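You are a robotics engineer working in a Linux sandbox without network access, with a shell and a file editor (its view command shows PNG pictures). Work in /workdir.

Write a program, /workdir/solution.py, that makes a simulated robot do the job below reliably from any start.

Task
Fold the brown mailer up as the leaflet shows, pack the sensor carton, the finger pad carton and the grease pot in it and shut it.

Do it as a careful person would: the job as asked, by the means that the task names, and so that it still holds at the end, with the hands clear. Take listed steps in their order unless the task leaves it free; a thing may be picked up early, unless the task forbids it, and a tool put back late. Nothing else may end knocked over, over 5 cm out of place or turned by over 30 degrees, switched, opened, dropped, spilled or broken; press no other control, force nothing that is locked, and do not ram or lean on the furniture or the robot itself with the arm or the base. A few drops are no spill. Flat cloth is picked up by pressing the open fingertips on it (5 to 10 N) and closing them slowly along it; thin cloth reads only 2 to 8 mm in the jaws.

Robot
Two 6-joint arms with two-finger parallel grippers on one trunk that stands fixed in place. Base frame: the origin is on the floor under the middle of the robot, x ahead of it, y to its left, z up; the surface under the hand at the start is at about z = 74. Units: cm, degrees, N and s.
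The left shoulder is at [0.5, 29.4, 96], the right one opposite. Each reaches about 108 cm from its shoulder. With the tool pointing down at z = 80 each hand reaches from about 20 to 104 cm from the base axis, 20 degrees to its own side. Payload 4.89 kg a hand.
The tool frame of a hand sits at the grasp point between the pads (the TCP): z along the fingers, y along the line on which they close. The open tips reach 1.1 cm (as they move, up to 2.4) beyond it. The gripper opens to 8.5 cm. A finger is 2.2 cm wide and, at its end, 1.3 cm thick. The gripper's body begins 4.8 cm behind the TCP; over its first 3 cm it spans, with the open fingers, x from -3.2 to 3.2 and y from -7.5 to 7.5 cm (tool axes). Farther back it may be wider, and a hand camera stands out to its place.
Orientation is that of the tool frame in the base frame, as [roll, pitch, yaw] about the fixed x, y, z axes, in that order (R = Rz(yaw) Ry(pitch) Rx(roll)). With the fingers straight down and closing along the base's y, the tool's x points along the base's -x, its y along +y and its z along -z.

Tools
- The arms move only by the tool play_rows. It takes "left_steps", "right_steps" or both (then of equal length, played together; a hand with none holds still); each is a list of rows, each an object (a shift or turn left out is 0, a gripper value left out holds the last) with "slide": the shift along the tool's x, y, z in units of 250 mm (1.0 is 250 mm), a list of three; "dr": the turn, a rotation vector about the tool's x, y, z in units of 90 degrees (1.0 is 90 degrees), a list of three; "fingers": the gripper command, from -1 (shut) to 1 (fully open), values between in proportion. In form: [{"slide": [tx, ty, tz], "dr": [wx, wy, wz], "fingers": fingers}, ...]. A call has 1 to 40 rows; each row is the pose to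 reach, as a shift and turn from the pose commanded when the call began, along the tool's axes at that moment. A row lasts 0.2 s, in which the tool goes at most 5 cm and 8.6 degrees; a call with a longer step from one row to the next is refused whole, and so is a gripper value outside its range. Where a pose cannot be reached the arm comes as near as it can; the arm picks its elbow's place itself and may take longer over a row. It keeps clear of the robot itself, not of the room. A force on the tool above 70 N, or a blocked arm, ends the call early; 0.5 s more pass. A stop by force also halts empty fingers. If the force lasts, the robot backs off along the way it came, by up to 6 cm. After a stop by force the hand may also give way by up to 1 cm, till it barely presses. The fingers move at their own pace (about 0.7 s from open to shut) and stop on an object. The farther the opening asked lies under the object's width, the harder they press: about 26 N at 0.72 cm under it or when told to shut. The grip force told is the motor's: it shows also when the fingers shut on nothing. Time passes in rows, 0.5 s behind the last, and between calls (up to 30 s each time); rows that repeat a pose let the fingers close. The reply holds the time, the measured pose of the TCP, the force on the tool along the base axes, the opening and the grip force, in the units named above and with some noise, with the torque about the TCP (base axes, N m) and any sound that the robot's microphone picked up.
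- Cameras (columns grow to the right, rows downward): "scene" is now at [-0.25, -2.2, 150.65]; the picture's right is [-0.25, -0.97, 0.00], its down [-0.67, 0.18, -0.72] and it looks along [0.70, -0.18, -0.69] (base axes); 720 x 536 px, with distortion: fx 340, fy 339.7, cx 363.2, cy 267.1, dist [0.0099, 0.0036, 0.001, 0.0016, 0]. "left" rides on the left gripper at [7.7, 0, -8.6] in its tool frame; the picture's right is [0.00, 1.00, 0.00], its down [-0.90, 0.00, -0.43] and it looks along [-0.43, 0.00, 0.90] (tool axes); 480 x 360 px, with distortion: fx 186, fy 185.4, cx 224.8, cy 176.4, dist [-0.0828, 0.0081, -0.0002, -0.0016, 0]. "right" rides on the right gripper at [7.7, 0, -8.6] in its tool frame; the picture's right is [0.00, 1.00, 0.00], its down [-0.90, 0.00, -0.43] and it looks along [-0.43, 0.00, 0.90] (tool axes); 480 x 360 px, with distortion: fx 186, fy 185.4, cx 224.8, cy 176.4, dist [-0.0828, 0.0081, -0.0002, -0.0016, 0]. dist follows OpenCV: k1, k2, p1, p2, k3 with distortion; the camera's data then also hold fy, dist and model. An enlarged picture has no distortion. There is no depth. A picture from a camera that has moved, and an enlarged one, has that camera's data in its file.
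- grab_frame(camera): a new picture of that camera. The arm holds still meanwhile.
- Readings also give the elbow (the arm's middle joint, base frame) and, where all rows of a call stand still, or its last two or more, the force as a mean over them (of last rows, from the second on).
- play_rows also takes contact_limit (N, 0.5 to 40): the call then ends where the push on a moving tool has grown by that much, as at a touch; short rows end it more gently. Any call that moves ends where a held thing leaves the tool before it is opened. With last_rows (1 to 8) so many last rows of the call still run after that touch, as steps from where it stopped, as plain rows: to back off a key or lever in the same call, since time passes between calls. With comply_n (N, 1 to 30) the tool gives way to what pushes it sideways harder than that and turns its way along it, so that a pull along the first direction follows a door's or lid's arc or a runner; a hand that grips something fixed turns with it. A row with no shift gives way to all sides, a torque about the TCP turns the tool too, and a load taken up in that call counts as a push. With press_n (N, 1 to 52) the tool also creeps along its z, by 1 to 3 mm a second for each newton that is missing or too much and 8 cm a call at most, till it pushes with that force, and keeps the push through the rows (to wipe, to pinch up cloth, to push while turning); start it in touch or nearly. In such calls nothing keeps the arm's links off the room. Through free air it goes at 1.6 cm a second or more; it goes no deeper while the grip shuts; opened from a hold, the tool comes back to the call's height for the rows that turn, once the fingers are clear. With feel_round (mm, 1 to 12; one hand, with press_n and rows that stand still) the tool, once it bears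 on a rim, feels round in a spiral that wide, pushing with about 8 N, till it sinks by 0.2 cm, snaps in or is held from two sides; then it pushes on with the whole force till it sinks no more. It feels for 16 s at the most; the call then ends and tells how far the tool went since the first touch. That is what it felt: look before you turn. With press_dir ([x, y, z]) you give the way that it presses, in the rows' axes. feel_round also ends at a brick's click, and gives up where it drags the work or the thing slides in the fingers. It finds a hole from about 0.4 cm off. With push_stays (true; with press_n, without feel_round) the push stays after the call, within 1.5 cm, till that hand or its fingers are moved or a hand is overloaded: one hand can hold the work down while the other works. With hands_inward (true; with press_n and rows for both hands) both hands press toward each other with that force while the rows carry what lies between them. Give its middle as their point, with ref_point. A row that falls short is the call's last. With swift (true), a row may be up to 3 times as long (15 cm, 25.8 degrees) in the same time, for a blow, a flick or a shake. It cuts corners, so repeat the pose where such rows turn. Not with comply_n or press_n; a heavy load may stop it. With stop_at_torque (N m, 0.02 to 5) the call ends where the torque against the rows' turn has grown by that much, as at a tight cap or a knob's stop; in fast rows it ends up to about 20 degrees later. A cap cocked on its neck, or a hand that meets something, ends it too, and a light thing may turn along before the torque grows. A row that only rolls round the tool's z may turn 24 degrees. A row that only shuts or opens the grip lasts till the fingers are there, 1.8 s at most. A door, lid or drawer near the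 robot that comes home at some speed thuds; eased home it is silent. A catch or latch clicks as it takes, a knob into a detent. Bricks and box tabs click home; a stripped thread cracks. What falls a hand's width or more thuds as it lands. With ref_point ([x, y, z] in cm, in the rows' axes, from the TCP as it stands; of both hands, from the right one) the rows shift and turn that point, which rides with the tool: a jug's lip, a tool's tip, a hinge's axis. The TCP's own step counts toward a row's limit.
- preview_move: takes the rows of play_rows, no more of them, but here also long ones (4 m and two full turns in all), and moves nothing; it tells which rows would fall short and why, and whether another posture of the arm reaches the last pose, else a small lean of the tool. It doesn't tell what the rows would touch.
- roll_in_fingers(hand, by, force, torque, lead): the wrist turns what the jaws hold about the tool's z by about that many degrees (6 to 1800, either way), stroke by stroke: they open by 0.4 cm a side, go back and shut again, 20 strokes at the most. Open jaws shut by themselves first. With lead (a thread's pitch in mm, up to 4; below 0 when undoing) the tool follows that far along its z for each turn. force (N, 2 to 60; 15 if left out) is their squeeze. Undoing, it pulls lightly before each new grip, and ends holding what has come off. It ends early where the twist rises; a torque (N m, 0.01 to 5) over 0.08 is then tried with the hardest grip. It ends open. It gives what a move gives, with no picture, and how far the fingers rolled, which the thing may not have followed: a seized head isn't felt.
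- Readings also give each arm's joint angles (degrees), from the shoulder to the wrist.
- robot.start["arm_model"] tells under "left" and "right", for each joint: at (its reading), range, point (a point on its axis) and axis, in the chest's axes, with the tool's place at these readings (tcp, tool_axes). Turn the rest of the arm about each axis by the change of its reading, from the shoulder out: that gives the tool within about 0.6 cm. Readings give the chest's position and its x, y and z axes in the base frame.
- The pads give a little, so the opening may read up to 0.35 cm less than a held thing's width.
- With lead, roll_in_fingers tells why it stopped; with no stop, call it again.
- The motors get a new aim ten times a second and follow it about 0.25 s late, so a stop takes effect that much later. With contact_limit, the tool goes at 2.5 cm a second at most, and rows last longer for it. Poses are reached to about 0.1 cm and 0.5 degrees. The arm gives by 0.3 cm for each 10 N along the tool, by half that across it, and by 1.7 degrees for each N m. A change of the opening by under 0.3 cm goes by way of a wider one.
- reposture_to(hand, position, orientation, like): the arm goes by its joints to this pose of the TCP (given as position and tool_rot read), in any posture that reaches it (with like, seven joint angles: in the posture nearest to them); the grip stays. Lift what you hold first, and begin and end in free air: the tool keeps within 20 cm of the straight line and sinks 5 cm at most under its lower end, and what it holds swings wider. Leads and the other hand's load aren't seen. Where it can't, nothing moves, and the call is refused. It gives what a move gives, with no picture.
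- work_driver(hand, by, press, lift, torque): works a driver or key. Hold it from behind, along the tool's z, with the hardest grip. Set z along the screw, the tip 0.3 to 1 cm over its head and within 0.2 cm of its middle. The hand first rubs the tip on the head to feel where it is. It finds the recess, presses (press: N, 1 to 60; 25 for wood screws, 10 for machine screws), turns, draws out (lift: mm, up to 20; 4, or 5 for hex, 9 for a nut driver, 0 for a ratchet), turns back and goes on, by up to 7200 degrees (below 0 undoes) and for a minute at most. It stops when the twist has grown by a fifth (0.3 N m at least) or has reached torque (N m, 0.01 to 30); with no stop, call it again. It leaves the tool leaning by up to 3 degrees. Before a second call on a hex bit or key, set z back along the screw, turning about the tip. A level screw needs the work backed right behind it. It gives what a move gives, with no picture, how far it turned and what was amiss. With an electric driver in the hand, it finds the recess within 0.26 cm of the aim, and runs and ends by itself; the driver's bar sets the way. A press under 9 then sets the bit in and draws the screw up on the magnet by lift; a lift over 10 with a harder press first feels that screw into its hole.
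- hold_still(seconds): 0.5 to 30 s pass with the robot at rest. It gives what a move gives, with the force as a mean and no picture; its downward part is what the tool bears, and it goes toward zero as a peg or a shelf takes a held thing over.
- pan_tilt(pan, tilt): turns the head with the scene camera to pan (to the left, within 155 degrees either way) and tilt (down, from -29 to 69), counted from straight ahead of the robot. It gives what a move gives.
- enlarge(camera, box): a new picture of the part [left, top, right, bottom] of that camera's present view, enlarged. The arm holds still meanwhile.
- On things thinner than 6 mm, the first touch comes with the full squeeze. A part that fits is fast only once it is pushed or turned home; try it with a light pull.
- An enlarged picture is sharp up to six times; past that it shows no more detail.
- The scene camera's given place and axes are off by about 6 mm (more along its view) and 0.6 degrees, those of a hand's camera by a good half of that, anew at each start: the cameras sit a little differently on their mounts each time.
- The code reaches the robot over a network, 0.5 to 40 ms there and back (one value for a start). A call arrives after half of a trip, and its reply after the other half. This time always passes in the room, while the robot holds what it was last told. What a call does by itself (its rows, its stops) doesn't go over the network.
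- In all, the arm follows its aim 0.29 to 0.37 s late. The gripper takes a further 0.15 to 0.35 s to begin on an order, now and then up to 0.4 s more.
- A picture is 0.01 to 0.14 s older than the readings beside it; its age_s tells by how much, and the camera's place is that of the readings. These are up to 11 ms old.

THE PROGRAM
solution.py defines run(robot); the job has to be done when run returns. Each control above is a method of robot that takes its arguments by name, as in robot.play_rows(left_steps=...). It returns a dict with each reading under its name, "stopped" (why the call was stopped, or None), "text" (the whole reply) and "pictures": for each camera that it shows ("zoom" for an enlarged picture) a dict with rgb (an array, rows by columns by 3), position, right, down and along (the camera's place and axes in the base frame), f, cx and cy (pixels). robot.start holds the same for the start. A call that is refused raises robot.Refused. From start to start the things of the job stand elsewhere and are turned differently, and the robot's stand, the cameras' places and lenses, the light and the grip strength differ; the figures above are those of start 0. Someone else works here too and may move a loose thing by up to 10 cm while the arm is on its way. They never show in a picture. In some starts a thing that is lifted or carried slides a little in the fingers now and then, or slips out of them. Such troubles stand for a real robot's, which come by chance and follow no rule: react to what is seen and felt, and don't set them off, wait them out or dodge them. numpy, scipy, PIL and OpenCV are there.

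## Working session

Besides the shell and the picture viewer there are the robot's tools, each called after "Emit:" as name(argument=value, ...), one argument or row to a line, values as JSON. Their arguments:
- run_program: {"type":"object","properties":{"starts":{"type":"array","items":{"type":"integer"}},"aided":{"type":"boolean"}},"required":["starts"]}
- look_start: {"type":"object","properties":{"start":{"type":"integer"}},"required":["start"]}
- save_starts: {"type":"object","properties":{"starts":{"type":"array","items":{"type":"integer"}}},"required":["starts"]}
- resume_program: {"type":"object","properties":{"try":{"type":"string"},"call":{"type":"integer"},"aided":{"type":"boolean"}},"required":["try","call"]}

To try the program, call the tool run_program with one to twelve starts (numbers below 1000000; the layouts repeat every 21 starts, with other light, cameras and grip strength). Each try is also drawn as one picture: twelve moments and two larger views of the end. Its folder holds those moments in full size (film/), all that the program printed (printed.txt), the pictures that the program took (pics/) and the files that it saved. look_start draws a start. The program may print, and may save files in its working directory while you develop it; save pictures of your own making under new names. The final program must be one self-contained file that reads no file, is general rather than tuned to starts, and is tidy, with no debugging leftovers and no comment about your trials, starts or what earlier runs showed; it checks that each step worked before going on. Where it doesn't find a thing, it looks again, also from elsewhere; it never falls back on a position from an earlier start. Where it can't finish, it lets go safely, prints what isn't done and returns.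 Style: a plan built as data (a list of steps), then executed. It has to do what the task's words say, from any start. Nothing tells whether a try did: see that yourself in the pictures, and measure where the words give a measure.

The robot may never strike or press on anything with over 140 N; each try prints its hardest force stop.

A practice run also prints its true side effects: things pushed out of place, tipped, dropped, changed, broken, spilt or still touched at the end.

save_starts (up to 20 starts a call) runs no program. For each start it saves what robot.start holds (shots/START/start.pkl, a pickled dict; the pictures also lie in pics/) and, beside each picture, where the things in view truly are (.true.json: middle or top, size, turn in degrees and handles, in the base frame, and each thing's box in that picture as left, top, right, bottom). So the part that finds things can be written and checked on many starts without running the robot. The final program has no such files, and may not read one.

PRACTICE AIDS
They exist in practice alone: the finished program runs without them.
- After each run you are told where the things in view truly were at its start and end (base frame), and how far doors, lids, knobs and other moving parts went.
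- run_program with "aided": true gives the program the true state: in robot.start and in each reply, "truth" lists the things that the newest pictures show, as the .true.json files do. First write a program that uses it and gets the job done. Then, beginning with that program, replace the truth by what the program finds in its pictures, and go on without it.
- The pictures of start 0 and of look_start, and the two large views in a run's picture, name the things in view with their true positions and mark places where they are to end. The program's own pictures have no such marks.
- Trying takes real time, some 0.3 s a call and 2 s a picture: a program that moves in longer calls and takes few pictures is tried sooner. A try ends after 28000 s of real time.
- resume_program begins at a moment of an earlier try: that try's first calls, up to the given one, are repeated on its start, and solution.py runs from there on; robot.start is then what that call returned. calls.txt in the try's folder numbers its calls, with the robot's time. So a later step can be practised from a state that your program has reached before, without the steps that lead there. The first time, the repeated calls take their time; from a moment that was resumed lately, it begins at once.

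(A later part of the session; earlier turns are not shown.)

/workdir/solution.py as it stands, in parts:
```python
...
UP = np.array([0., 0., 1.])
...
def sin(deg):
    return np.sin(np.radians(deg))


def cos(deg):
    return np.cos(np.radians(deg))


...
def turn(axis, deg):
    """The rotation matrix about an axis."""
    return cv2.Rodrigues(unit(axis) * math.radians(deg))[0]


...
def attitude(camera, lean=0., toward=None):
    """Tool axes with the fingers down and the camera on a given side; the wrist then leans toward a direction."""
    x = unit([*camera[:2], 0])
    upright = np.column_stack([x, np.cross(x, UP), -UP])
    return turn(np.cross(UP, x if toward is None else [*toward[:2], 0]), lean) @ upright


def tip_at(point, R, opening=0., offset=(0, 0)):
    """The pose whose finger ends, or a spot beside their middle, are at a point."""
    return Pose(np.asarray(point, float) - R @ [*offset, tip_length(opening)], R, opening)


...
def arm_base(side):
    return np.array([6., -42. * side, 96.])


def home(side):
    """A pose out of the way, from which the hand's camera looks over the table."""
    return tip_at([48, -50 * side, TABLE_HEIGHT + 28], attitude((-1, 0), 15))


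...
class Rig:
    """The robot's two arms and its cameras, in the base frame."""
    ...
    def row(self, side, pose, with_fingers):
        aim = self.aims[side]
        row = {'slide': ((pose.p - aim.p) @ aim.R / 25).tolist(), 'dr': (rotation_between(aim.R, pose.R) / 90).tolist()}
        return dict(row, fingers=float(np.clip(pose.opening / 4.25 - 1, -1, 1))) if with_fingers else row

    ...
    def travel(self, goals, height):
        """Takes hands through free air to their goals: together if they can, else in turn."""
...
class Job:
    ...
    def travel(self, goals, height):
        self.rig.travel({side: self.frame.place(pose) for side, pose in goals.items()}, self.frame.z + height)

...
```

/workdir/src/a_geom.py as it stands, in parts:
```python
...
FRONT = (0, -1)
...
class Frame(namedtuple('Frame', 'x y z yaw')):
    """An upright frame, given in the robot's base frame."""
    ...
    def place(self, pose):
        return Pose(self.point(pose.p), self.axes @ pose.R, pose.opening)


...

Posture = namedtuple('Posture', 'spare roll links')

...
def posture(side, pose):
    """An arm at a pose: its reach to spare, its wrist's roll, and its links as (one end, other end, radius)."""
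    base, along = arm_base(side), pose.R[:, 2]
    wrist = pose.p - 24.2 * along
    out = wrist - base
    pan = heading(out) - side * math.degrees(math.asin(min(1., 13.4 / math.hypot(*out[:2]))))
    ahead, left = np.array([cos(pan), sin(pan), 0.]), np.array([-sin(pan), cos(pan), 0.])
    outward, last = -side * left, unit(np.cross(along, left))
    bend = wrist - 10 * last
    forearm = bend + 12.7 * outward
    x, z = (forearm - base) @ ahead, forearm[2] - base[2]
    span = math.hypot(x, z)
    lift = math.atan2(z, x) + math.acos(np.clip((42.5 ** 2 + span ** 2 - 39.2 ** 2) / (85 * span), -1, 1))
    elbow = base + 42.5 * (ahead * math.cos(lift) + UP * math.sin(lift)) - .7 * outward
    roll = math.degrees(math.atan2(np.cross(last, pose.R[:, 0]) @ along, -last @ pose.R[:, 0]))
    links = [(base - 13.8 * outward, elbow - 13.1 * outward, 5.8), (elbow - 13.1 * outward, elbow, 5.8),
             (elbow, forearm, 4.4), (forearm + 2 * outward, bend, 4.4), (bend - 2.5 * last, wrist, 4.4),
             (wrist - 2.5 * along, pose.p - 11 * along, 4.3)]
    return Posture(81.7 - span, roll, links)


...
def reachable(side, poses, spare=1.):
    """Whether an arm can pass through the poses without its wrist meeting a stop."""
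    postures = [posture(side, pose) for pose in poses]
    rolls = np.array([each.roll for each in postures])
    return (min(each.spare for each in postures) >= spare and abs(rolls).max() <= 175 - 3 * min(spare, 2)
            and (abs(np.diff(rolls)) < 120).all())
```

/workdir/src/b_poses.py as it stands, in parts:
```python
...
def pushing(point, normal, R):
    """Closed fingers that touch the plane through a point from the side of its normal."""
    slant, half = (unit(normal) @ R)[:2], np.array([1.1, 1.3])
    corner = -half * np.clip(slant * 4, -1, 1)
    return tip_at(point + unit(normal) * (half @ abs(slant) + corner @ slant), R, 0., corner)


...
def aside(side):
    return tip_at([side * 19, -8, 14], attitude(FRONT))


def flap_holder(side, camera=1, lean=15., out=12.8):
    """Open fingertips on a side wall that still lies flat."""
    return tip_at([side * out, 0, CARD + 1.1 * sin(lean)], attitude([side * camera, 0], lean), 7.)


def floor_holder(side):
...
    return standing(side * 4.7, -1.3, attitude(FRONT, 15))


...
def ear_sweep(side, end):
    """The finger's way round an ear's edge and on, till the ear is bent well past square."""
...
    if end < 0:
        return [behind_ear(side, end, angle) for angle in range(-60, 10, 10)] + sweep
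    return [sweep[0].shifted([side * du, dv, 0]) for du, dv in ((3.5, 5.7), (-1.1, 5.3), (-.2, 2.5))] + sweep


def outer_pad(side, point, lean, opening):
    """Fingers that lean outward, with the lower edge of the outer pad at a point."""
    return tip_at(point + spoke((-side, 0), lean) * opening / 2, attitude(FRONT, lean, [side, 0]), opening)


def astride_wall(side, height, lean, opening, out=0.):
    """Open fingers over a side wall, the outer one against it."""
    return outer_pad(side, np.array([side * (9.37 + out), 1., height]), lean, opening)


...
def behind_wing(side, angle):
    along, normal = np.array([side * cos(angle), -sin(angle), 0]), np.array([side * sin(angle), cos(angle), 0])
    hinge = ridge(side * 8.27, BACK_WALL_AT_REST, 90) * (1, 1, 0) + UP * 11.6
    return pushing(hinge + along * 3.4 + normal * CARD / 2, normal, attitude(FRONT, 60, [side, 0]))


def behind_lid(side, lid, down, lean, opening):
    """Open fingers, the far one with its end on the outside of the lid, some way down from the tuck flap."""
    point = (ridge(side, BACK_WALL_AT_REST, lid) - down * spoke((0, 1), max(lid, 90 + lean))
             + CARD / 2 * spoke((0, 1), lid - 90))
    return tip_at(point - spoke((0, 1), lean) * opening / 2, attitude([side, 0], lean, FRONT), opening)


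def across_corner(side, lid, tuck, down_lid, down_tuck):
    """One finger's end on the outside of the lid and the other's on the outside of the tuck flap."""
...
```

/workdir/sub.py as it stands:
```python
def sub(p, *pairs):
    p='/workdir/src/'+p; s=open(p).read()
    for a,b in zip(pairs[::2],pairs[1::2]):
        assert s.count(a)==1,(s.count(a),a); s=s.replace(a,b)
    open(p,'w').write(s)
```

View /workdir/v.png

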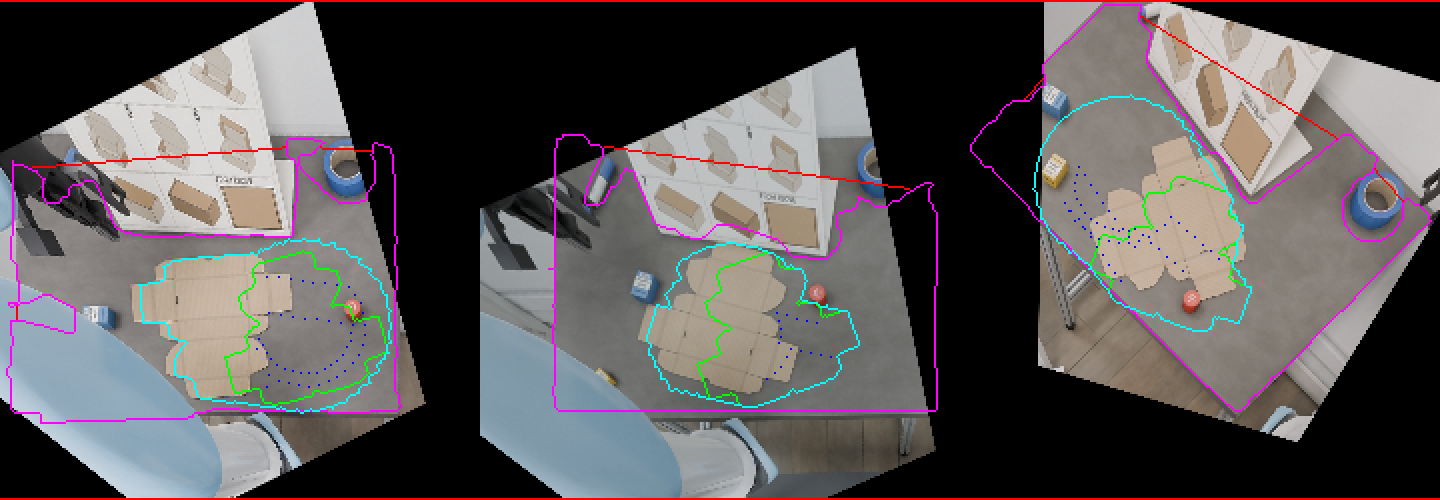

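```bash
cd /workdir && cat src/[a-f]_*.py > solution.py && cat >> solution.py <<'EOF'
def noted(*a): pass
def run(robot):
    rig=Rig(robot); side=-1; out=open('log.txt','w'); first=True
    rig.travel({side: home(side)}, 96); rig.travel({1: home(1)}, 96)
    for z in (76,84,96):
      for bearing in (-40,-15,10,35):
        line=[]
        d=np.array([cos(bearing),sin(bearing),0])
        for cam,lean in ((180,0),(180,18),(90,0),(90,18),(-90,0),(-90,18)):
            R=attitude(turn(UP,cam)@d,lean,-d); radii=np.arange(46,12,-1.)
            rows=[rig.row(side,tip_at(arm_base(side)*(1,1,0)+d*r+UP*z,R),False) for r in radii]
            t=robot.preview_move(left_steps=rows)['text']
            if first: print(t[:700],file=out); first=False
            m=re.search(r'[Rr]ows? (\d+)',t.split('short')[0][-200:] if 0 else t)
            k=int(m[1]) if m else 0
            line.append(f"{radii[k-1]-24.2*sin(lean)-2.4*sin(lean):.0f}{'b' if 'body' in t else '?'}" if k else '-')
        print(z,bearing,' '.join(line),file=out,flush=True)
EOF
```

```text
(no output)
```

Emit:
run_program(
  starts=[11],
)

```text
start 11: the program ran to its end; ended at 8 s after 74 calls; force stops 0; side effects: none; picture: runs/045_start11/film.png
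truly, at the start (base frame, cm): brown mailer middle [60.6, 52.3, 74.1], turned 95.0 degrees; sensor carton middle [54.8, 79.3, 75.1], turned 178.0 degrees; brown mailer inside top [60.2, 52.2, 74.2], turned 95.0 degrees; finger pad carton middle [44.0, 76.5, 75.0], turned -173.0 degrees; grease pot middle [56.7, 16.8, 75.2], turned 169.0 degrees; brown mailer right lid wing middle [44.4, 61.2, 74.1], turned to 0.0 degrees (shut 90.0, open 0.0); brown mailer left inner wall middle [62.0, 35.0, 74.1], turned to -0.0 degrees (shut 90.0, open 0.0)
truly, at the end (base frame, cm): brown mailer middle [60.6, 52.3, 74.1], turned 95.0 degrees; sensor carton middle [54.8, 79.3, 75.1], turned 178.0 degrees; brown mailer inside top [60.2, 52.2, 74.2], turned 95.0 degrees; finger pad carton middle [44.0, 76.5, 75.0], turned -173.0 degrees; grease pot middle [56.7, 16.8, 75.2], turned 169.0 degrees; brown mailer lid middle [45.4, 51.0, 74.1], turned to -0.0 degrees (shut 90.0, open 0.0); brown mailer back wall middle [53.0, 51.7, 74.1], turned to -0.0 degrees (shut 90.0, open 0.0); brown mailer left lid wing middle [46.1, 40.9, 74.1], turned to 0.0 degrees (shut 90.0, open 0.0); brown mailer tuck flap middle [38.1, 50.5, 74.1], turned to -0.0 degrees (shut 90.0, open 0.0); brown mailer right lid wing middle [44.4, 61.2, 74.1], turned to 0.0 degrees (shut 90.0, open 0.0); brown mailer left back ear middle [54.0, 40.7, 74.1], turned to 0.0 degrees (shut 90.0, open 0.0); brown mailer right back ear middle [52.2, 62.7, 74.1], turned to 0.0 degrees (shut 90.0, open 0.0); brown mailer left outer wall middle [61.6, 40.6, 74.1], turned to -0.0 degrees (shut 90.0, open 0.0); brown mailer right outer wall middle [59.7, 63.9, 74.1], turned to -0.0 degrees (shut 90.0, open 0.0); brown mailer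 left wall top middle [61.8, 37.8, 74.1], turned to -0.0 degrees (shut 90.0, open 0.0); brown mailer right wall top middle [59.5, 66.8, 74.1], turned to -0.0 degrees (shut 90.0, open 0.0)
truly, parts that move: brown mailer right lid wing turns from 90 (shut) to 0 (open) degrees: 0 at the start, 0 to 0 on the way, 0 at the end; brown mailer left inner wall turns from 90 (shut) to 0 (open) degrees: -0 at the start, -0 to -0 on the way, -0 at the end; brown mailer lid turns from 90 (shut) to 0 (open) degrees: -0 at the start, -0 to -0 on the way, -0 at the end; brown mailer back wall turns from 90 (shut) to 0 (open) degrees: -0 at the start, -0 to -0 on the way, -0 at the end; brown mailer left lid wing turns from 90 (shut) to 0 (open) degrees: 0 at the start, 0 to 0 on the way, 0 at the end; brown mailer tuck flap turns from 90 (shut) to 0 (open) degrees: -0 at the start, -0 to -0 on the way, -0 at the end; brown mailer left back ear turns from 90 (shut) to 0 (open) degrees: 0 at the start, 0 to 0 on the way, 0 at the end; brown mailer right back ear turns from 90 (shut) to 0 (open) degrees: 0 at the start, 0 to 0 on the way, 0 at the end
```

```bash
cd /workdir && cat runs/045*/log.txt
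```

```text
left hand would fall short: row 19, 20, 21, 22, 23, 24, 25, 26, 27, 28, 29, 30, 31, 32, 33, 34 (row 19: the arm would meet the robot's body; short by 0.5 cm and 0.0 degrees; no clear posture reaches the last pose from here)
76 -40 28b 29b 28b 29b 28b 29b
76 -15 28b 29b 28b 29b 28b 29b
76 10 28b 29b 28b 29b 28b 29b
76 35 28b 29b 28b 29b 28b 29b
84 -40 20b 25b 20b 25b 20b 25b
84 -15 20b 25b 21b 25b 20b 25b
84 10 20b 25b 20b 25b 20b 25b
84 35 20b 25b 20b 25b 20b 25b
96 -40 17b 14b 16b 15b 17b 14b
96 -15 17b 14b 16b 15b 17b 14b
96 10 17b 18b 17b 18b 17b 18b
96 35 17b 14b 16b 14b 16b 14b
```

```bash
cd /workdir && python3 - <<'EOF'
from sub import sub
sub('a_geom.py',"Posture = namedtuple('Posture', 'spare roll links')","Posture = namedtuple('Posture', 'spare room roll links')",
'''"""An arm at a pose: its reach to spare, its wrist's roll, and its links as (one end, other end, radius)."""''',
'''"""An arm at a pose: how much farther it could stretch and fold, its wrist's roll, and its links."""''',
"return Posture(81.7 - span, roll, links)","return Posture(81.7 - span, min(span - 16.5, math.hypot(*out[:2]) - 18), roll, links)",
"""    return (min(each.spare for each in postures) >= spare and abs""","""    return (min(min(each.spare, each.room) for each in postures) >= spare and abs""")
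EOF
cat > src/t11.py <<'EOF'
for F in (Frame(46,29.4,74,-70),Frame(45,27.5,74,-75),Frame(46,29.4,74,-80),Frame(46,26,74,-80),Frame(46,23,74,-75)):
    s=-1; R=lambda p:round(posture(s,F.place(p)).room,1)
    print(F); print(' front ear',[R(p) for p in ear_sweep(s,-1)][::2]); print(' back ear',min(R(p) for p in ear_sweep(s,1)),
      'front',R(pushing(np.array([s*2.6,-11.2,0]),(0,-1,0),attitude(FRONT))),'side',R(outer_pad(s,np.array([s*20.7,-2.5,0]),5,5.)),'V',R(astride_wall(s,3.4,45,4.5,9)),
      'pinch',R(outer_pad(s,np.array([s*15,-.5,1]),32,0)),'flap',R(flap_holder(s)),'floor',R(floor_holder(s)),'aside',R(aside(s)),'wing',min(R(behind_wing(s,a)) for a in range(0,150,15)),
      'shut',min(R(across_corner(s,143,t,3,2.5)) for t in (64,116)),R(behind_lid(s,163,3,20,4.5)),'before',R(tip_at([s*2.5,-11,7],attitude(FRONT))),'corner',R(tip_at([s*22,-9,7],attitude(FRONT))))
EOF
./ot t11.py
```

```text
Frame(x=46, y=29.4, z=74, yaw=-70)
 front ear [2.3, -1.2, -5.1, -7.7, -7.6, -5.4, -2.2, 2.1, 5.5, 8.0, 8.8, 9.3]
 back ear 0.4 front 2.1 side 2.3 V 9.0 pinch 4.6 flap 4.9 floor 3.6 aside 5.9 wing 9.5 shut 9.0 4.2 before 5.8 corner -0.8
Frame(x=45, y=27.5, z=74, yaw=-75)
 front ear [1.6, -1.8, -5.6, -7.9, -7.6, -5.1, -1.8, 2.4, 5.8, 8.1, 8.9, 9.3]
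 back ear 0.8 front 1.5 side 2.7 V 10.2 pinch 5.5 flap 5.4 floor 3.2 aside 6.1 wing 10.6 shut 8.5 3.5 before 5.3 corner -0.4
Frame(x=46, y=29.4, z=74, yaw=-80)
 front ear [0.8, -2.3, -5.3, -6.6, -5.3, -2.2, 1.4, 5.4, 8.4, 10.3, 10.7, 10.9]
 back ear 4.0 front 1.0 side 6.1 V 15.2 pinch 10.1 flap 8.6 floor 3.5 aside 8.0 wing 15.3 shut 8.3 2.8 before 5.0 corner 2.4
Frame(x=46, y=26, z=74, yaw=-80)
 front ear [2.6, -0.6, -4.0, -5.9, -5.1, -2.5, 0.9, 5.0, 8.2, 10.4, 11.1, 11.4]
 back ear 3.6 front 2.6 side 5.5 V 13.2 pinch 8.6 flap 8.1 floor 4.8 aside 7.7 wing 13.5 shut 9.6 4.5 before 6.4 corner 1.8
Frame(x=46, y=23, z=74, yaw=-75)
 front ear [5.3, 1.8, -2.2, -4.9, -5.3, -3.7, -0.8, 3.4, 7.0, 9.6, 10.7, 11.2]
 back ear 1.5 front 5.0 side 3.4 V 8.3 pinch 4.6 flap 6.1 floor 6.2 aside 6.8 wing 8.9 shut 11.5 7.1 before 8.4 corner 0.1
```

```bash
cd /workdir && cat runs/044*/log.txt | grep '^   ex' | awk '{n=""; for(i=2;i<NF-1;i++) n=n substr($i,1,2); a[n]=a[n] " " $(NF-1) ":" $NF} END{for(k in a) print k,a[k]}' | sort; for s in 105 106 113 116 120; do ./sec 044_start$s 17 18 60 | cut -c1-330; done; grep -h -E "^#[0-9]+ [0-9]+s (shut|down|top|open) |click" runs/044*/log.txt | sed -E 's/^#[0-9]+ [0-9]+s //; s/[lr]F\[[^]]*\]//g; s/ +/ /g; s/ e\[.*//' | tr '\n' '|' | cut -c1-1500
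```

```text
bawa  90:7.4/5.1 90:6.0/4.8 95:5.3/4.5 95:6.0/4.9 95:6.3/4.5 90:5.6/4.9 95:5.9/4.9
frwa  50:3.5/3.6 45:3.4/3.7 55:3.1/3.5 50:3.2/3.6 55:3.4/3.7 55:3.4/3.7 50:3.2/3.5
lebaea  85:1.7/0.8 95:2.0/0.7 95:2.0/1.0 -40:0.5/1.0 -45:0.4/0.8 -50:0.0/0.0 95:2.0/1.1
lefrea  90:1.4/0.4 95:1.4/0.3 100:1.5/0.8 -50:0.0/0.0 -50:0.0/0.0 -50:0.0/0.0 95:1.4/0.5
leliwi  100:1.3/0.7 100:2.2/1.4 105:1.7/1.4 85:2.2/2.1 105:1.2/0.9
leouwa  85:4.1/2.1 100:4.0/2.2 85:4.1/3.4 85:4.3/3.6 100:4.5/3.4 100:4.1/3.3
li  -50:6.1/3.9 -30:7.8/6.8 90:6.3/5.1 -45:4.6/3.3 -30:8.1/7.4 90:6.1/4.9 -45:4.0/3.2 -40:4.7/2.9 -30:7.7/6.6 90:5.6/5.0 -40:4.7/2.9 -30:7.5/5.9 90:6.5/5.0 -40:4.5/3.4 -50:4.8/3.1 -30:7.6/6.6 90:6.1/4.6
ribaea  95:1.8/0.9 95:1.8/0.9 95:1.9/1.0 95:1.9/1.0 95:1.7/0.8 95:1.9/1.0
rifrea  90:1.4/0.9 80:1.4/0.5 95:1.4/0.6 95:1.7/0.6 95:1.6/0.5 90:1.4/0.7
riliwi  85:2.3/2.1 100:2.2/1.1 95:2.2/0.4 95:1.1/0.1 95:2.2/1.0
riouwa  100:4.0/2.6 95:3.7/1.1 80:4.0/1.1 80:4.6/1.3 80:4.2/1.1 95:4.0/1.0
tufl  65:3.2/3.1 55:3.3/1.6 65:3.2/1.2 75:3.2/-0.1 60:3.3/2.1
#324 sight s right 0.94 (60.7 -30.7 75.6) e[0.19 0.03 -0]|#325 sight f right 0.91 (62.9 -20.2 75.1) e[0.22 0.34 0]|#326 sight g right 0.95 (61.6 -25.2 -1.5) e[0.12 0.17 0]|
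#304 sight s right 0.91 (64.0 -29.9 69.0) e[-0.09 -0.05 1]|#305 sight f right 0.86 (67.7 -20.3 69.3) e[-0.16 0.13 1]|#306 sight g right 0.95 (66.0 -25.3 1.9) e[-0.17 0.06 0]|
#313 sight s right 0.93 (61.8 -16.9 76.2) e[0.09 -0.04 -1]|#314 sight f right 0.76 (64.7 -6.4 80.2) e[0.03 0.30 7]|#315 sight g right 0.95 (63.4 -11.5 1.1) e[0.18 0.09 0]|
#328 sight s left 0.88 (47.2 22.7 104.9) e[-0.00 -0.11 -0]|#329 sight f left 0.91 (44.3 32.6 105.1) e[-0.10 0.11 0]|#330 sight g left 0.93 (45.9 27.5 2.8) e[-0.06 0.01 0]|
#328 sight s right 0.91 (63.2 -21.1 74.2) e[0.23 -0.01 -2]|#329 sight f right 0.81 (65.7 -11.2 75.9) e[0.06 0.22 -0]|#330 sight g right 0.94 (64.4 -16.2 4.7) e[0.14 0.08 0]|
shut o0.67 LIW=104 LWT=76|down o0.67 |open LIW=93 LWT=86| !! heard: click|top LFE=90 LIW=90 LWT=89|shut o0.64 RIW=106 RWT=75|down o0.64 |open RIW=92 RWT=87| !! heard: click|top RIW=88 RWT=91|shut o0.63 LIW=101 LWT=79|down o0.63 |open | !! heard: click|top LIW=90 LWT=89|shut o0.65 RIW=101 RWT=80|down o0.65 | !! heard: click|open RIW=91 RWT=89|shut o0.65 LIW=98 LWT=83|down o0.65 |open | !! heard: click|top LIW=90 LWT=89|shut o0.66 RIW=95 RWT=85|down o0.66 |open RIW=91 RWT=88| !! heard: click|top |shut o0.65 LIW=106 LWT=75|down o0.65 |open LIW=98 LWT=81| !! heard: click|top LIW=88 LWT=92|shut o0.63 RIW=97 RWT=83|down o0.63 |open RIW=94| !! heard: click|top RIW=91 RWT=88|shut o0.62 LIW=105 LWT=76|down o0.62 | !! heard: click|open LIW=91 LWT=89|shut o0.62 RIW=94 RWT=87|down o0.62 |open | !! heard: click|top RIW=89 RWT=90|shut o0.63 LIW=106 LWT=74|down o0.63 LIW=102 LWT=79|open | !! heard: click|top LIW=90 LWT=89|shut o0.64 RIW=105 RWT=75|down o0.64 |open RIW=100 RWT=80| !! heard: click|top RIW=91 RWT=89|
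```

View /workdir/runs/044_start105/film.png

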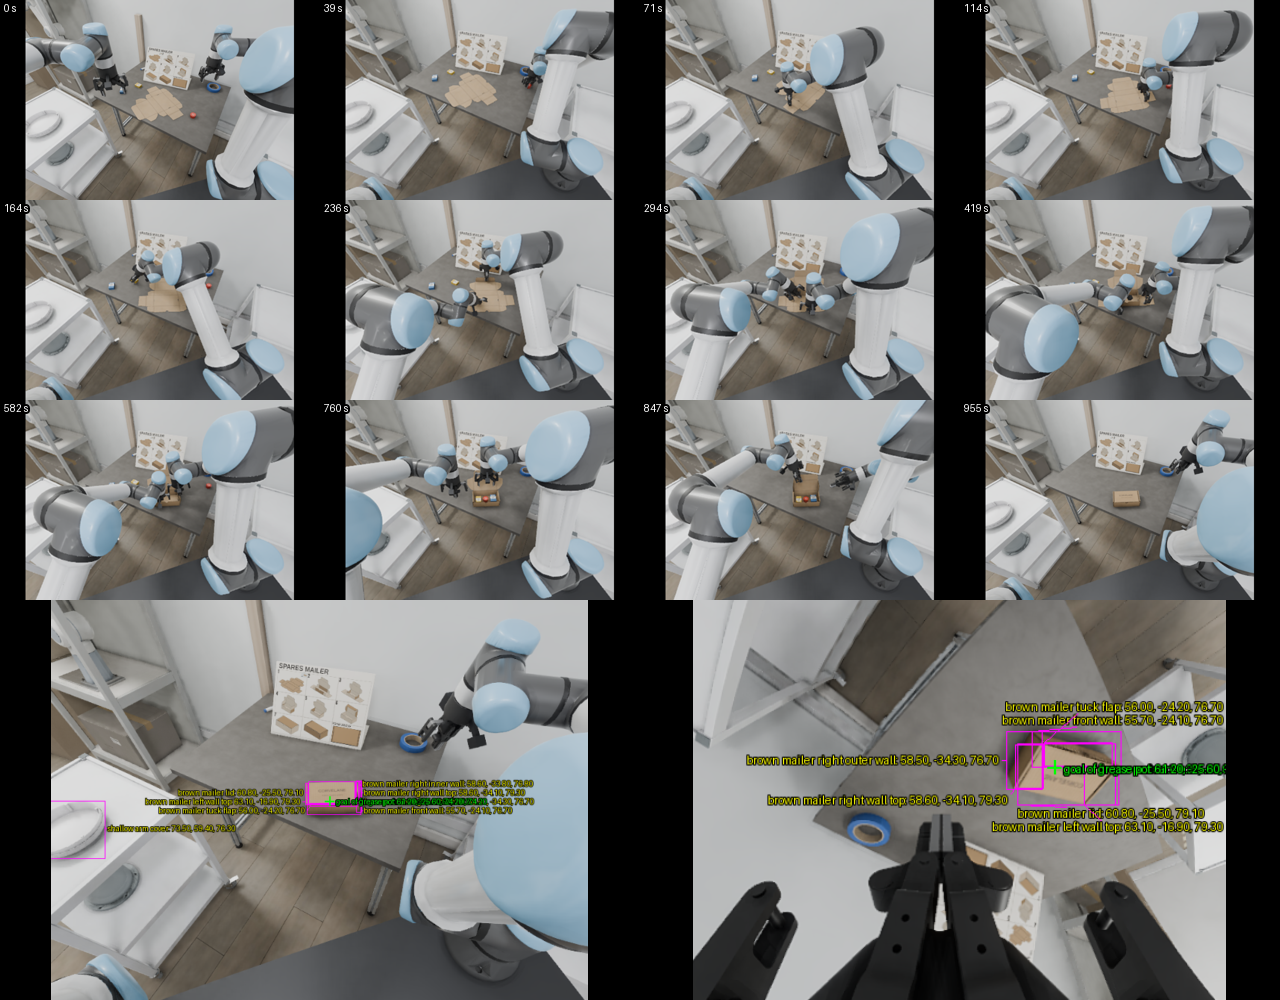

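```bash
cd /workdir && ls && wc -l src/*.py && cat src/a_geom.py src/b_poses.py
```

```text
__pycache__
bev.py
build
dev
dt
exp
geo0.py
lg
m0.png
m1.png
mk
mont.py
ot
pics
rect.py
rect_raw.png
runs
sec
shots
show_true.py
solution.py
src
src_042
start0
sub.py
v.png
v2.png
   265 src/a_geom.py
   121 src/b_poses.py
   307 src/c_eyes.py
   192 src/d_rig.py
    16 src/e1.py
     8 src/e2.py
   147 src/e_plans.py
   699 src/f_job.py
    61 src/g_run.py
    11 src/t1.py
    11 src/t10.py
     6 src/t11.py
    16 src/t2.py
     9 src/t3.py
    17 src/t4.py
     7 src/t5.py
    15 src/t6.py
    43 src/t7.py
    10 src/t8.py
    66 src/t9.py
    31 src/t_common.py
    87 src/x_debug.py
  2145 total
"""Folds the brown mailer, packs the two cartons and the grease pot in it and shuts it.

Lengths are in cm, angles in degrees and forces in N. The mailer's frame has its origin on the table under the middle
of the mailer's floor, u along the long walls and v toward the lid. A side is 1 (right) or -1 (left); it names a hand
and, once the mailer faces the robot, the end of the mailer that this hand works on.
"""
import itertools
import math
import re
from collections import namedtuple

import cv2
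import numpy as np
from scipy import ndimage
from scipy.spatial import KDTree
from scipy.spatial.transform import Rotation


class Trouble(Exception):
    """A move or a step did not do what it should."""


# ---------------------------------------------------------------------------------------------------------- geometry

UP = np.array([0., 0., 1.])
FRONT = (0, -1)
RIGHT, LEFT = 1, -1
NAMES = {RIGHT: 'right', LEFT: 'left'}
TABLE_HEIGHT = 74.


def sin(deg):
    return np.sin(np.radians(deg))


def cos(deg):
    return np.cos(np.radians(deg))


def heading(vector):
    return math.degrees(math.atan2(vector[1], vector[0]))


def wrap(deg, period=360):
    return (deg + period / 2) % period - period / 2


def unit(vector):
    return np.asarray(vector, float) / np.linalg.norm(vector)


def turn(axis, deg):
    """The rotation matrix about an axis."""
    return cv2.Rodrigues(unit(axis) * math.radians(deg))[0]


def rotation_between(a, b):
    """The rotation vector, along the axes a, that turns them into the axes b."""
    return Rotation.from_matrix(a.T @ b).as_rotvec(degrees=True)


class Frame(namedtuple('Frame', 'x y z yaw')):
    """An upright frame, given in the robot's base frame."""

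    @property
    def origin(self):
        return np.array(self[:3])

    @property
    def axes(self):
        return turn(UP, self.yaw)

    def point(self, local):
        return self.origin + np.asarray(local) @ self.axes.T

    def local(self, point):
        return (np.asarray(point) - self.origin) @ self.axes

    def place(self, pose):
        return Pose(self.point(pose.p), self.axes @ pose.R, pose.opening)


def tip_length(opening):
    """How far the finger ends reach beyond the grasp point."""
    return math.sqrt(5.715 ** 2 - (opening / 2 - .6) ** 2) - 3.283


class Pose(namedtuple('Pose', 'p R opening')):
    """A hand's grasp point, its tool axes and the opening of its fingers."""

    @property
    def tip(self):
        return self.p + self.R[:, 2] * tip_length(self.opening)

    def shifted(self, shift):
        return self._replace(p=self.p + shift)

    def raised(self, height):
        return self.shifted(UP * max(0., height - self.tip[2]))

    def backed(self, distance):
        return self.shifted(-self.R[:, 2] * distance)

    def toward(self, other, part):
        rotation = Rotation.from_rotvec(rotation_between(self.R, other.R) * part, degrees=True).as_matrix()
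        return Pose(self.p + (other.p - self.p) * part, self.R @ rotation, other.opening)


def attitude(camera, lean=0., toward=None):
    """Tool axes with the fingers down and the camera on a given side; the wrist then leans toward a direction."""
    x = unit([*camera[:2], 0])
    upright = np.column_stack([x, np.cross(x, UP), -UP])
    return turn(np.cross(UP, x if toward is None else [*toward[:2], 0]), lean) @ upright


def tip_at(point, R, opening=0., offset=(0, 0)):
    """The pose whose finger ends, or a spot beside their middle, are at a point."""
    return Pose(np.asarray(point, float) - R @ [*offset, tip_length(opening)], R, opening)


# ------------------------------------------------------------------------------------------------- the things' shapes

CARD = .15
Panel = namedtuple('Panel', 'parent crease axis outline')


def cut_blank():
    """The mailer's panels, each with a point and the axis of its crease and its outline on the flat blank."""
    def whole(half):
        return half + [(-u, v) for u, v in half[::-1]]

    ear = [(8.85, 5.3), (13.15, 5.3), (13.55, 5.75), (13.55, 8.5), (11.05, 10.), (8.85, 10.15)]
    wing = [(8.27, 10.6), (9.5, 11.), (10.5, 11.85), (11.9, 13.6), (12.7, 15.), (12.7, 18.45), (8.27, 20.)]
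    panels = {
        'floor': Panel(None, None, None, whole([(9.08, -5.1), (9.08, 5.1)])),
        'front wall': Panel('floor', (0, -5.1), (-1, 0),
                            whole([(8.85, -5.1), (8.85, -10.3), (1.1, -10.3), (.6, -9.4)])),
        'back wall': Panel('floor', (0, 5.1), (1, 0), whole([(8.85, 5.1), (8.85, 10.28)])),
        'lid': Panel('back wall', (0, 10.28), (1, 0), whole([(8.27, 10.28), (8.27, 20.25)])),
        'tuck flap': Panel('lid', (0, 20.25), (1, 0),
                           whole([(7.9, 20.25), (7.9, 22.9), (7.6, 24.), (6.8, 24.8), (5.7, 25.1)])),
    }
    for side, end in NAMES.items():
        for name, parent, outline in (
                ('front ear', 'front wall', [(u, -v) for u, v in ear]),
                ('back ear', 'back wall', ear),
                ('lid wing', 'lid', wing),
                ('outer wall', 'floor', [(9.08, -5.22), (14.28, -5.22), (14.28, 5.22), (9.08, 5.22)]),
                ('wall top', f'{end} outer wall', [(14.28, -4.95), (14.76, -4.95), (14.76, 4.95), (14.28, 4.95)]),
                ('inner wall', f'{end} wall top', [(14.76, -4.95), (19.85, -4.63), (19.85, 4.63), (14.76, 4.95)])):
            mirrored = [(side * u, v) for u, v in outline]
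            panels[f'{end} {name}'] = Panel(parent, mirrored[0], (0, -side), mirrored)
    return panels


def dotted(corners, spacing=.5):
    """Points all round a polygon."""
    corners = np.asarray(corners, float)
    return np.vstack([np.linspace(a, b, 1 + int(np.linalg.norm(b - a) / spacing), endpoint=False)
                      for a, b in zip(corners, np.roll(corners, -1, 0))])


PANELS = cut_blank()
OUTLINES = {name: dotted([(u, v, CARD / 2) for u, v in panel.outline]) for name, panel in PANELS.items()}
BLANK = np.vstack(list(OUTLINES.values()))[::4]


def mailer_faces(folds):
    """The outlines of the mailer's panels in its own frame, for the angles of its creases."""
    placed = {'floor': (np.eye(3), np.zeros(3))}
    for name, panel in PANELS.items():
        if panel.parent:
            R, shift = placed[panel.parent]
            crease, fold = np.array([*panel.crease, CARD / 2]), turn([*panel.axis, 0], folds.get(name, 0.))
            placed[name] = (R @ fold, R @ (crease - fold @ crease) + shift)
    return [OUTLINES[name] @ R.T + shift for name, (R, shift) in placed.items()]


class Item(namedtuple('Item', 'name colour width length height round')):
    """A thing to pack; its frame lies under its middle, with the first axis across its width."""

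    def faces(self):
        if self.round:
            plan = [(cos(a), sin(a)) for a in range(0, 360, 20)]
        else:
            plan = [(1, 1), (-1, 1), (-1, -1), (1, -1)]
        foot = np.array([(x * self.width / 2, y * self.length / 2, 0.) for x, y in plan])
        top = foot + UP * self.height
        walls = zip(foot, np.roll(foot, 1, 0), np.roll(top, 1, 0), top)
        return [dotted(face, .3) for face in (top, *walls)]


SENSOR = Item('sensor carton', 'blue', 4., 6., 2.2, False)
FINGER_PADS = Item('finger pad carton', 'yellow', 3.6, 5.4, 2., False)
POT = Item('grease pot', 'red', 4., 4., 2.4, True)
ITEMS = (SENSOR, FINGER_PADS, POT)


# ------------------------------------------------------------------------------------------------- the robot's shape

Posture = namedtuple('Posture', 'spare room roll links')


def arm_base(side):
    return np.array([6., -42. * side, 96.])


def home(side):
    """A pose out of the way, from which the hand's camera looks over the table."""
    return tip_at([48, -50 * side, TABLE_HEIGHT + 28], attitude((-1, 0), 15))


def posture(side, pose):
    """An arm at a pose: how much farther it could stretch and fold, its wrist's roll, and its links."""
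    base, along = arm_base(side), pose.R[:, 2]
    wrist = pose.p - 24.2 * along
    out = wrist - base
    pan = heading(out) - side * math.degrees(math.asin(min(1., 13.4 / math.hypot(*out[:2]))))
    ahead, left = np.array([cos(pan), sin(pan), 0.]), np.array([-sin(pan), cos(pan), 0.])
    outward, last = -side * left, unit(np.cross(along, left))
    bend = wrist - 10 * last
    forearm = bend + 12.7 * outward
    x, z = (forearm - base) @ ahead, forearm[2] - base[2]
    span = math.hypot(x, z)
    lift = math.atan2(z, x) + math.acos(np.clip((42.5 ** 2 + span ** 2 - 39.2 ** 2) / (85 * span), -1, 1))
    elbow = base + 42.5 * (ahead * math.cos(lift) + UP * math.sin(lift)) - .7 * outward
    roll = math.degrees(math.atan2(np.cross(last, pose.R[:, 0]) @ along, -last @ pose.R[:, 0]))
    links = [(base - 13.8 * outward, elbow - 13.1 * outward, 5.8), (elbow - 13.1 * outward, elbow, 5.8),
             (elbow, forearm, 4.4), (forearm + 2 * outward, bend, 4.4), (bend - 2.5 * last, wrist, 4.4),
             (wrist - 2.5 * along, pose.p - 11 * along, 4.3)]
    return Posture(81.7 - span, min(span - 16.5, math.hypot(*out[:2]) - 18), roll, links)


def hand_balls(pose):
    """Balls (x, y, z, radius) that fill a gripper and its camera."""
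    tip, half = tip_length(pose.opening), pose.opening / 2
    balls = [(0, 0, -8.5, 3.9), (0, 0, -5.5, 2.2), (7.7, 0, -9.3, 2.4), (5, 0, -11, 1.6), (-4.2, 0, -7.8, 2),
             (-4.2, 0, -10, 2)]
    for s in (1, -1):
        balls += [(7.7, s, -9.3, 2.2), (0, s * (half + .5), tip - 1, 1.2), (0, s * (half + .6), tip - 2.8, 1.3),
                  (0, s * (half + 1.6), tip - 5, 1.7), (0, s * 5.9, -3, 1.7), (0, s * 5.9, -5.3, 1.7),
                  (0, s * 5.6, -7.3, 1.7), (0, s * (half / 2 + 1), -4, 2)]
    balls = np.array(balls, float)
    return np.column_stack([pose.p + balls[:, :3] @ pose.R.T, balls[:, 3]])


def arm_balls(side, pose):
    """Balls that fill a whole arm."""
    chains = [np.linspace([*a, radius], [*b, radius], 2 + int(np.linalg.norm(b - a) / 3.5))
              for a, b, radius in posture(side, pose).links]
    return np.vstack([*chains, hand_balls(pose)])


def gap(balls, others):
    distances = np.linalg.norm(balls[:, None, :3] - others[None, :, :3], axis=2)
    return (distances - balls[:, None, 3] - others[None, :, 3]).min()


def reachable(side, poses, spare=1.):
    """Whether an arm can pass through the poses without its wrist meeting a stop."""
    postures = [posture(side, pose) for pose in poses]
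    rolls = np.array([each.roll for each in postures])
    return (min(min(each.spare, each.room) for each in postures) >= spare and abs(rolls).max() <= 175 - 3 * min(spare, 2)
            and (abs(np.diff(rolls)) < 120).all())


# --------------------------------------------------------------------------------- hand poses, in the mailer's frame

BACK_WALL_AT_REST = 88.


def spoke(out, deg):
    """The direction that is turned up by an angle from a level one."""
    return np.array([out[0] * cos(deg), out[1] * cos(deg), sin(deg)])


def pushing(point, normal, R):
    """Closed fingers that touch the plane through a point from the side of its normal."""
    slant, half = (unit(normal) @ R)[:2], np.array([1.1, 1.3])
    corner = -half * np.clip(slant * 4, -1, 1)
    return tip_at(point + unit(normal) * (half @ abs(slant) + corner @ slant), R, 0., corner)


def standing(u, v, R):
    """Closed fingers with their lowest corner on the card."""
    return tip_at([u, v, CARD + 1.1 * abs(R[2, 0]) + 1.3 * abs(R[2, 1])], R)


def aside(side):
    return tip_at([side * 19, -8, 14], attitude(FRONT))


def flap_holder(side, camera=1, lean=15., out=12.8):
    """Open fingertips on a side wall that still lies flat."""
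    return tip_at([side * out, 0, CARD + 1.1 * sin(lean)], attitude([side * camera, 0], lean), 7.)


def floor_holder(side):
    """Closed fingers on the floor, between the ears of their own end."""
    return standing(side * 4.7, -1.3, attitude(FRONT, 15))


def rim_holder(side):
    """Closed fingers on the front end of a finished side wall."""
    return tip_at([side * 8.7, -3.6, 5.45], attitude([side, 0], 14), 0., (-1.1, 0))


def ridge(u, wall, lid):
    """A point of the tuck flap's crease, for the angles of back wall and lid to the table."""
    return np.array([u, 5.1, CARD / 2]) + 5.18 * spoke((0, 1), wall) + 9.97 * spoke((0, 1), lid)


def over_ridge(side, u, wall, lid, deep, lean=0., opening=0.):
    """Fingers astride the tuck flap's crease, their ends deep beyond it (or short of it, below 0)."""
    R = attitude([side, 0], lean, (0, 1))
    return tip_at(ridge(side * u, wall, lid) + R[:, 2] * deep, R, opening)


def on_tuck(side, lid, tuck, opening=0.):
    return over_ridge(side, 3., BACK_WALL_AT_REST, lid, -1.8, 90. - lid - tuck, opening)


def on_lid(side, opening=0.):
    return tip_at(ridge(side * 3., BACK_WALL_AT_REST, 90) - UP, attitude([side, 0], 20), opening)


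def behind_ear(side, end, angle):
    """The finger behind an ear of the front (end -1) or back (end 1) wall, for the ear's angle."""
    along = np.array([side * cos(angle), -end * sin(angle), 0])
    normal = np.array([side * sin(angle), end * cos(angle), 0])
    if end < 0:
        swing = np.interp(angle, [-10, 20, 120], [-20, 10, 85])
        camera = [-side * cos(swing), -sin(swing)]
        R = attitude(camera, np.interp(angle, [60, 130], [18, 8]), normal)
    else:
        swing = np.interp(angle, [20, 120], [10, 85])
        camera = [side * cos(swing), -sin(swing)]
        R = attitude(camera, np.interp(angle, [0, 60, 120], [42, 30, 14]), np.add(camera, [side * .6, 0]))
    hinge = np.array([side * 8.85, end * 5.1, np.interp(angle, [130, 155], [2.3, 1.1])])
    return pushing(hinge + along * np.interp(angle, [40, 90], [3.3, 2.6]) + normal * CARD / 2, normal, R)


def ear_sweep(side, end):
    """The finger's way round an ear's edge and on, till the ear is bent well past square."""
    sweep = [behind_ear(side, end, angle) for angle in [*range(10, 151, 10), 159]]
    if end < 0:
        return [behind_ear(side, end, angle) for angle in range(-60, 10, 10)] + sweep
    return [sweep[0].shifted([side * du, dv, 0]) for du, dv in ((3.5, 5.7), (-1.1, 5.3), (-.2, 2.5))] + sweep


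def outer_pad(side, point, lean, opening):
    """Fingers that lean outward, with the lower edge of the outer pad at a point."""
    return tip_at(point + spoke((-side, 0), lean) * opening / 2, attitude(FRONT, lean, [side, 0]), opening)


def astride_wall(side, height, lean, opening, out=0.):
    """Open fingers over a side wall, the outer one against it."""
    return outer_pad(side, np.array([side * (9.37 + out), 1., height]), lean, opening)


def round_wall(side, height, opening):
    """Upright fingers on both faces of a finished side wall."""
    return tip_at([side * 8.88, 1., height], attitude(FRONT), opening)


def behind_wing(side, angle):
    along, normal = np.array([side * cos(angle), -sin(angle), 0]), np.array([side * sin(angle), cos(angle), 0])
    hinge = ridge(side * 8.27, BACK_WALL_AT_REST, 90) * (1, 1, 0) + UP * 11.6
    return pushing(hinge + along * 3.4 + normal * CARD / 2, normal, attitude(FRONT, 60, [side, 0]))


def behind_lid(side, lid, down, lean, opening):
    """Open fingers, the far one with its end on the outside of the lid, some way down from the tuck flap."""
    point = (ridge(side, BACK_WALL_AT_REST, lid) - down * spoke((0, 1), max(lid, 90 + lean))
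             + CARD / 2 * spoke((0, 1), lid - 90))
    return tip_at(point - spoke((0, 1), lean) * opening / 2, attitude([side, 0], lean, FRONT), opening)


def across_corner(side, lid, tuck, down_lid, down_tuck):
    """One finger's end on the outside of the lid and the other's on the outside of the tuck flap."""
    corner = ridge(side, BACK_WALL_AT_REST, lid)
    far = corner - down_lid * spoke((0, 1), lid) + CARD / 2 * spoke((0, 1), lid - 90)
    near = corner + down_tuck * spoke((0, 1), lid + tuck) + CARD / 2 * spoke((0, 1), lid + tuck - 90)
    R = attitude([side, 0], heading((far - near)[1:]), FRONT)
    return tip_at((far + near) / 2, R, float(np.linalg.norm(far - near)))
```

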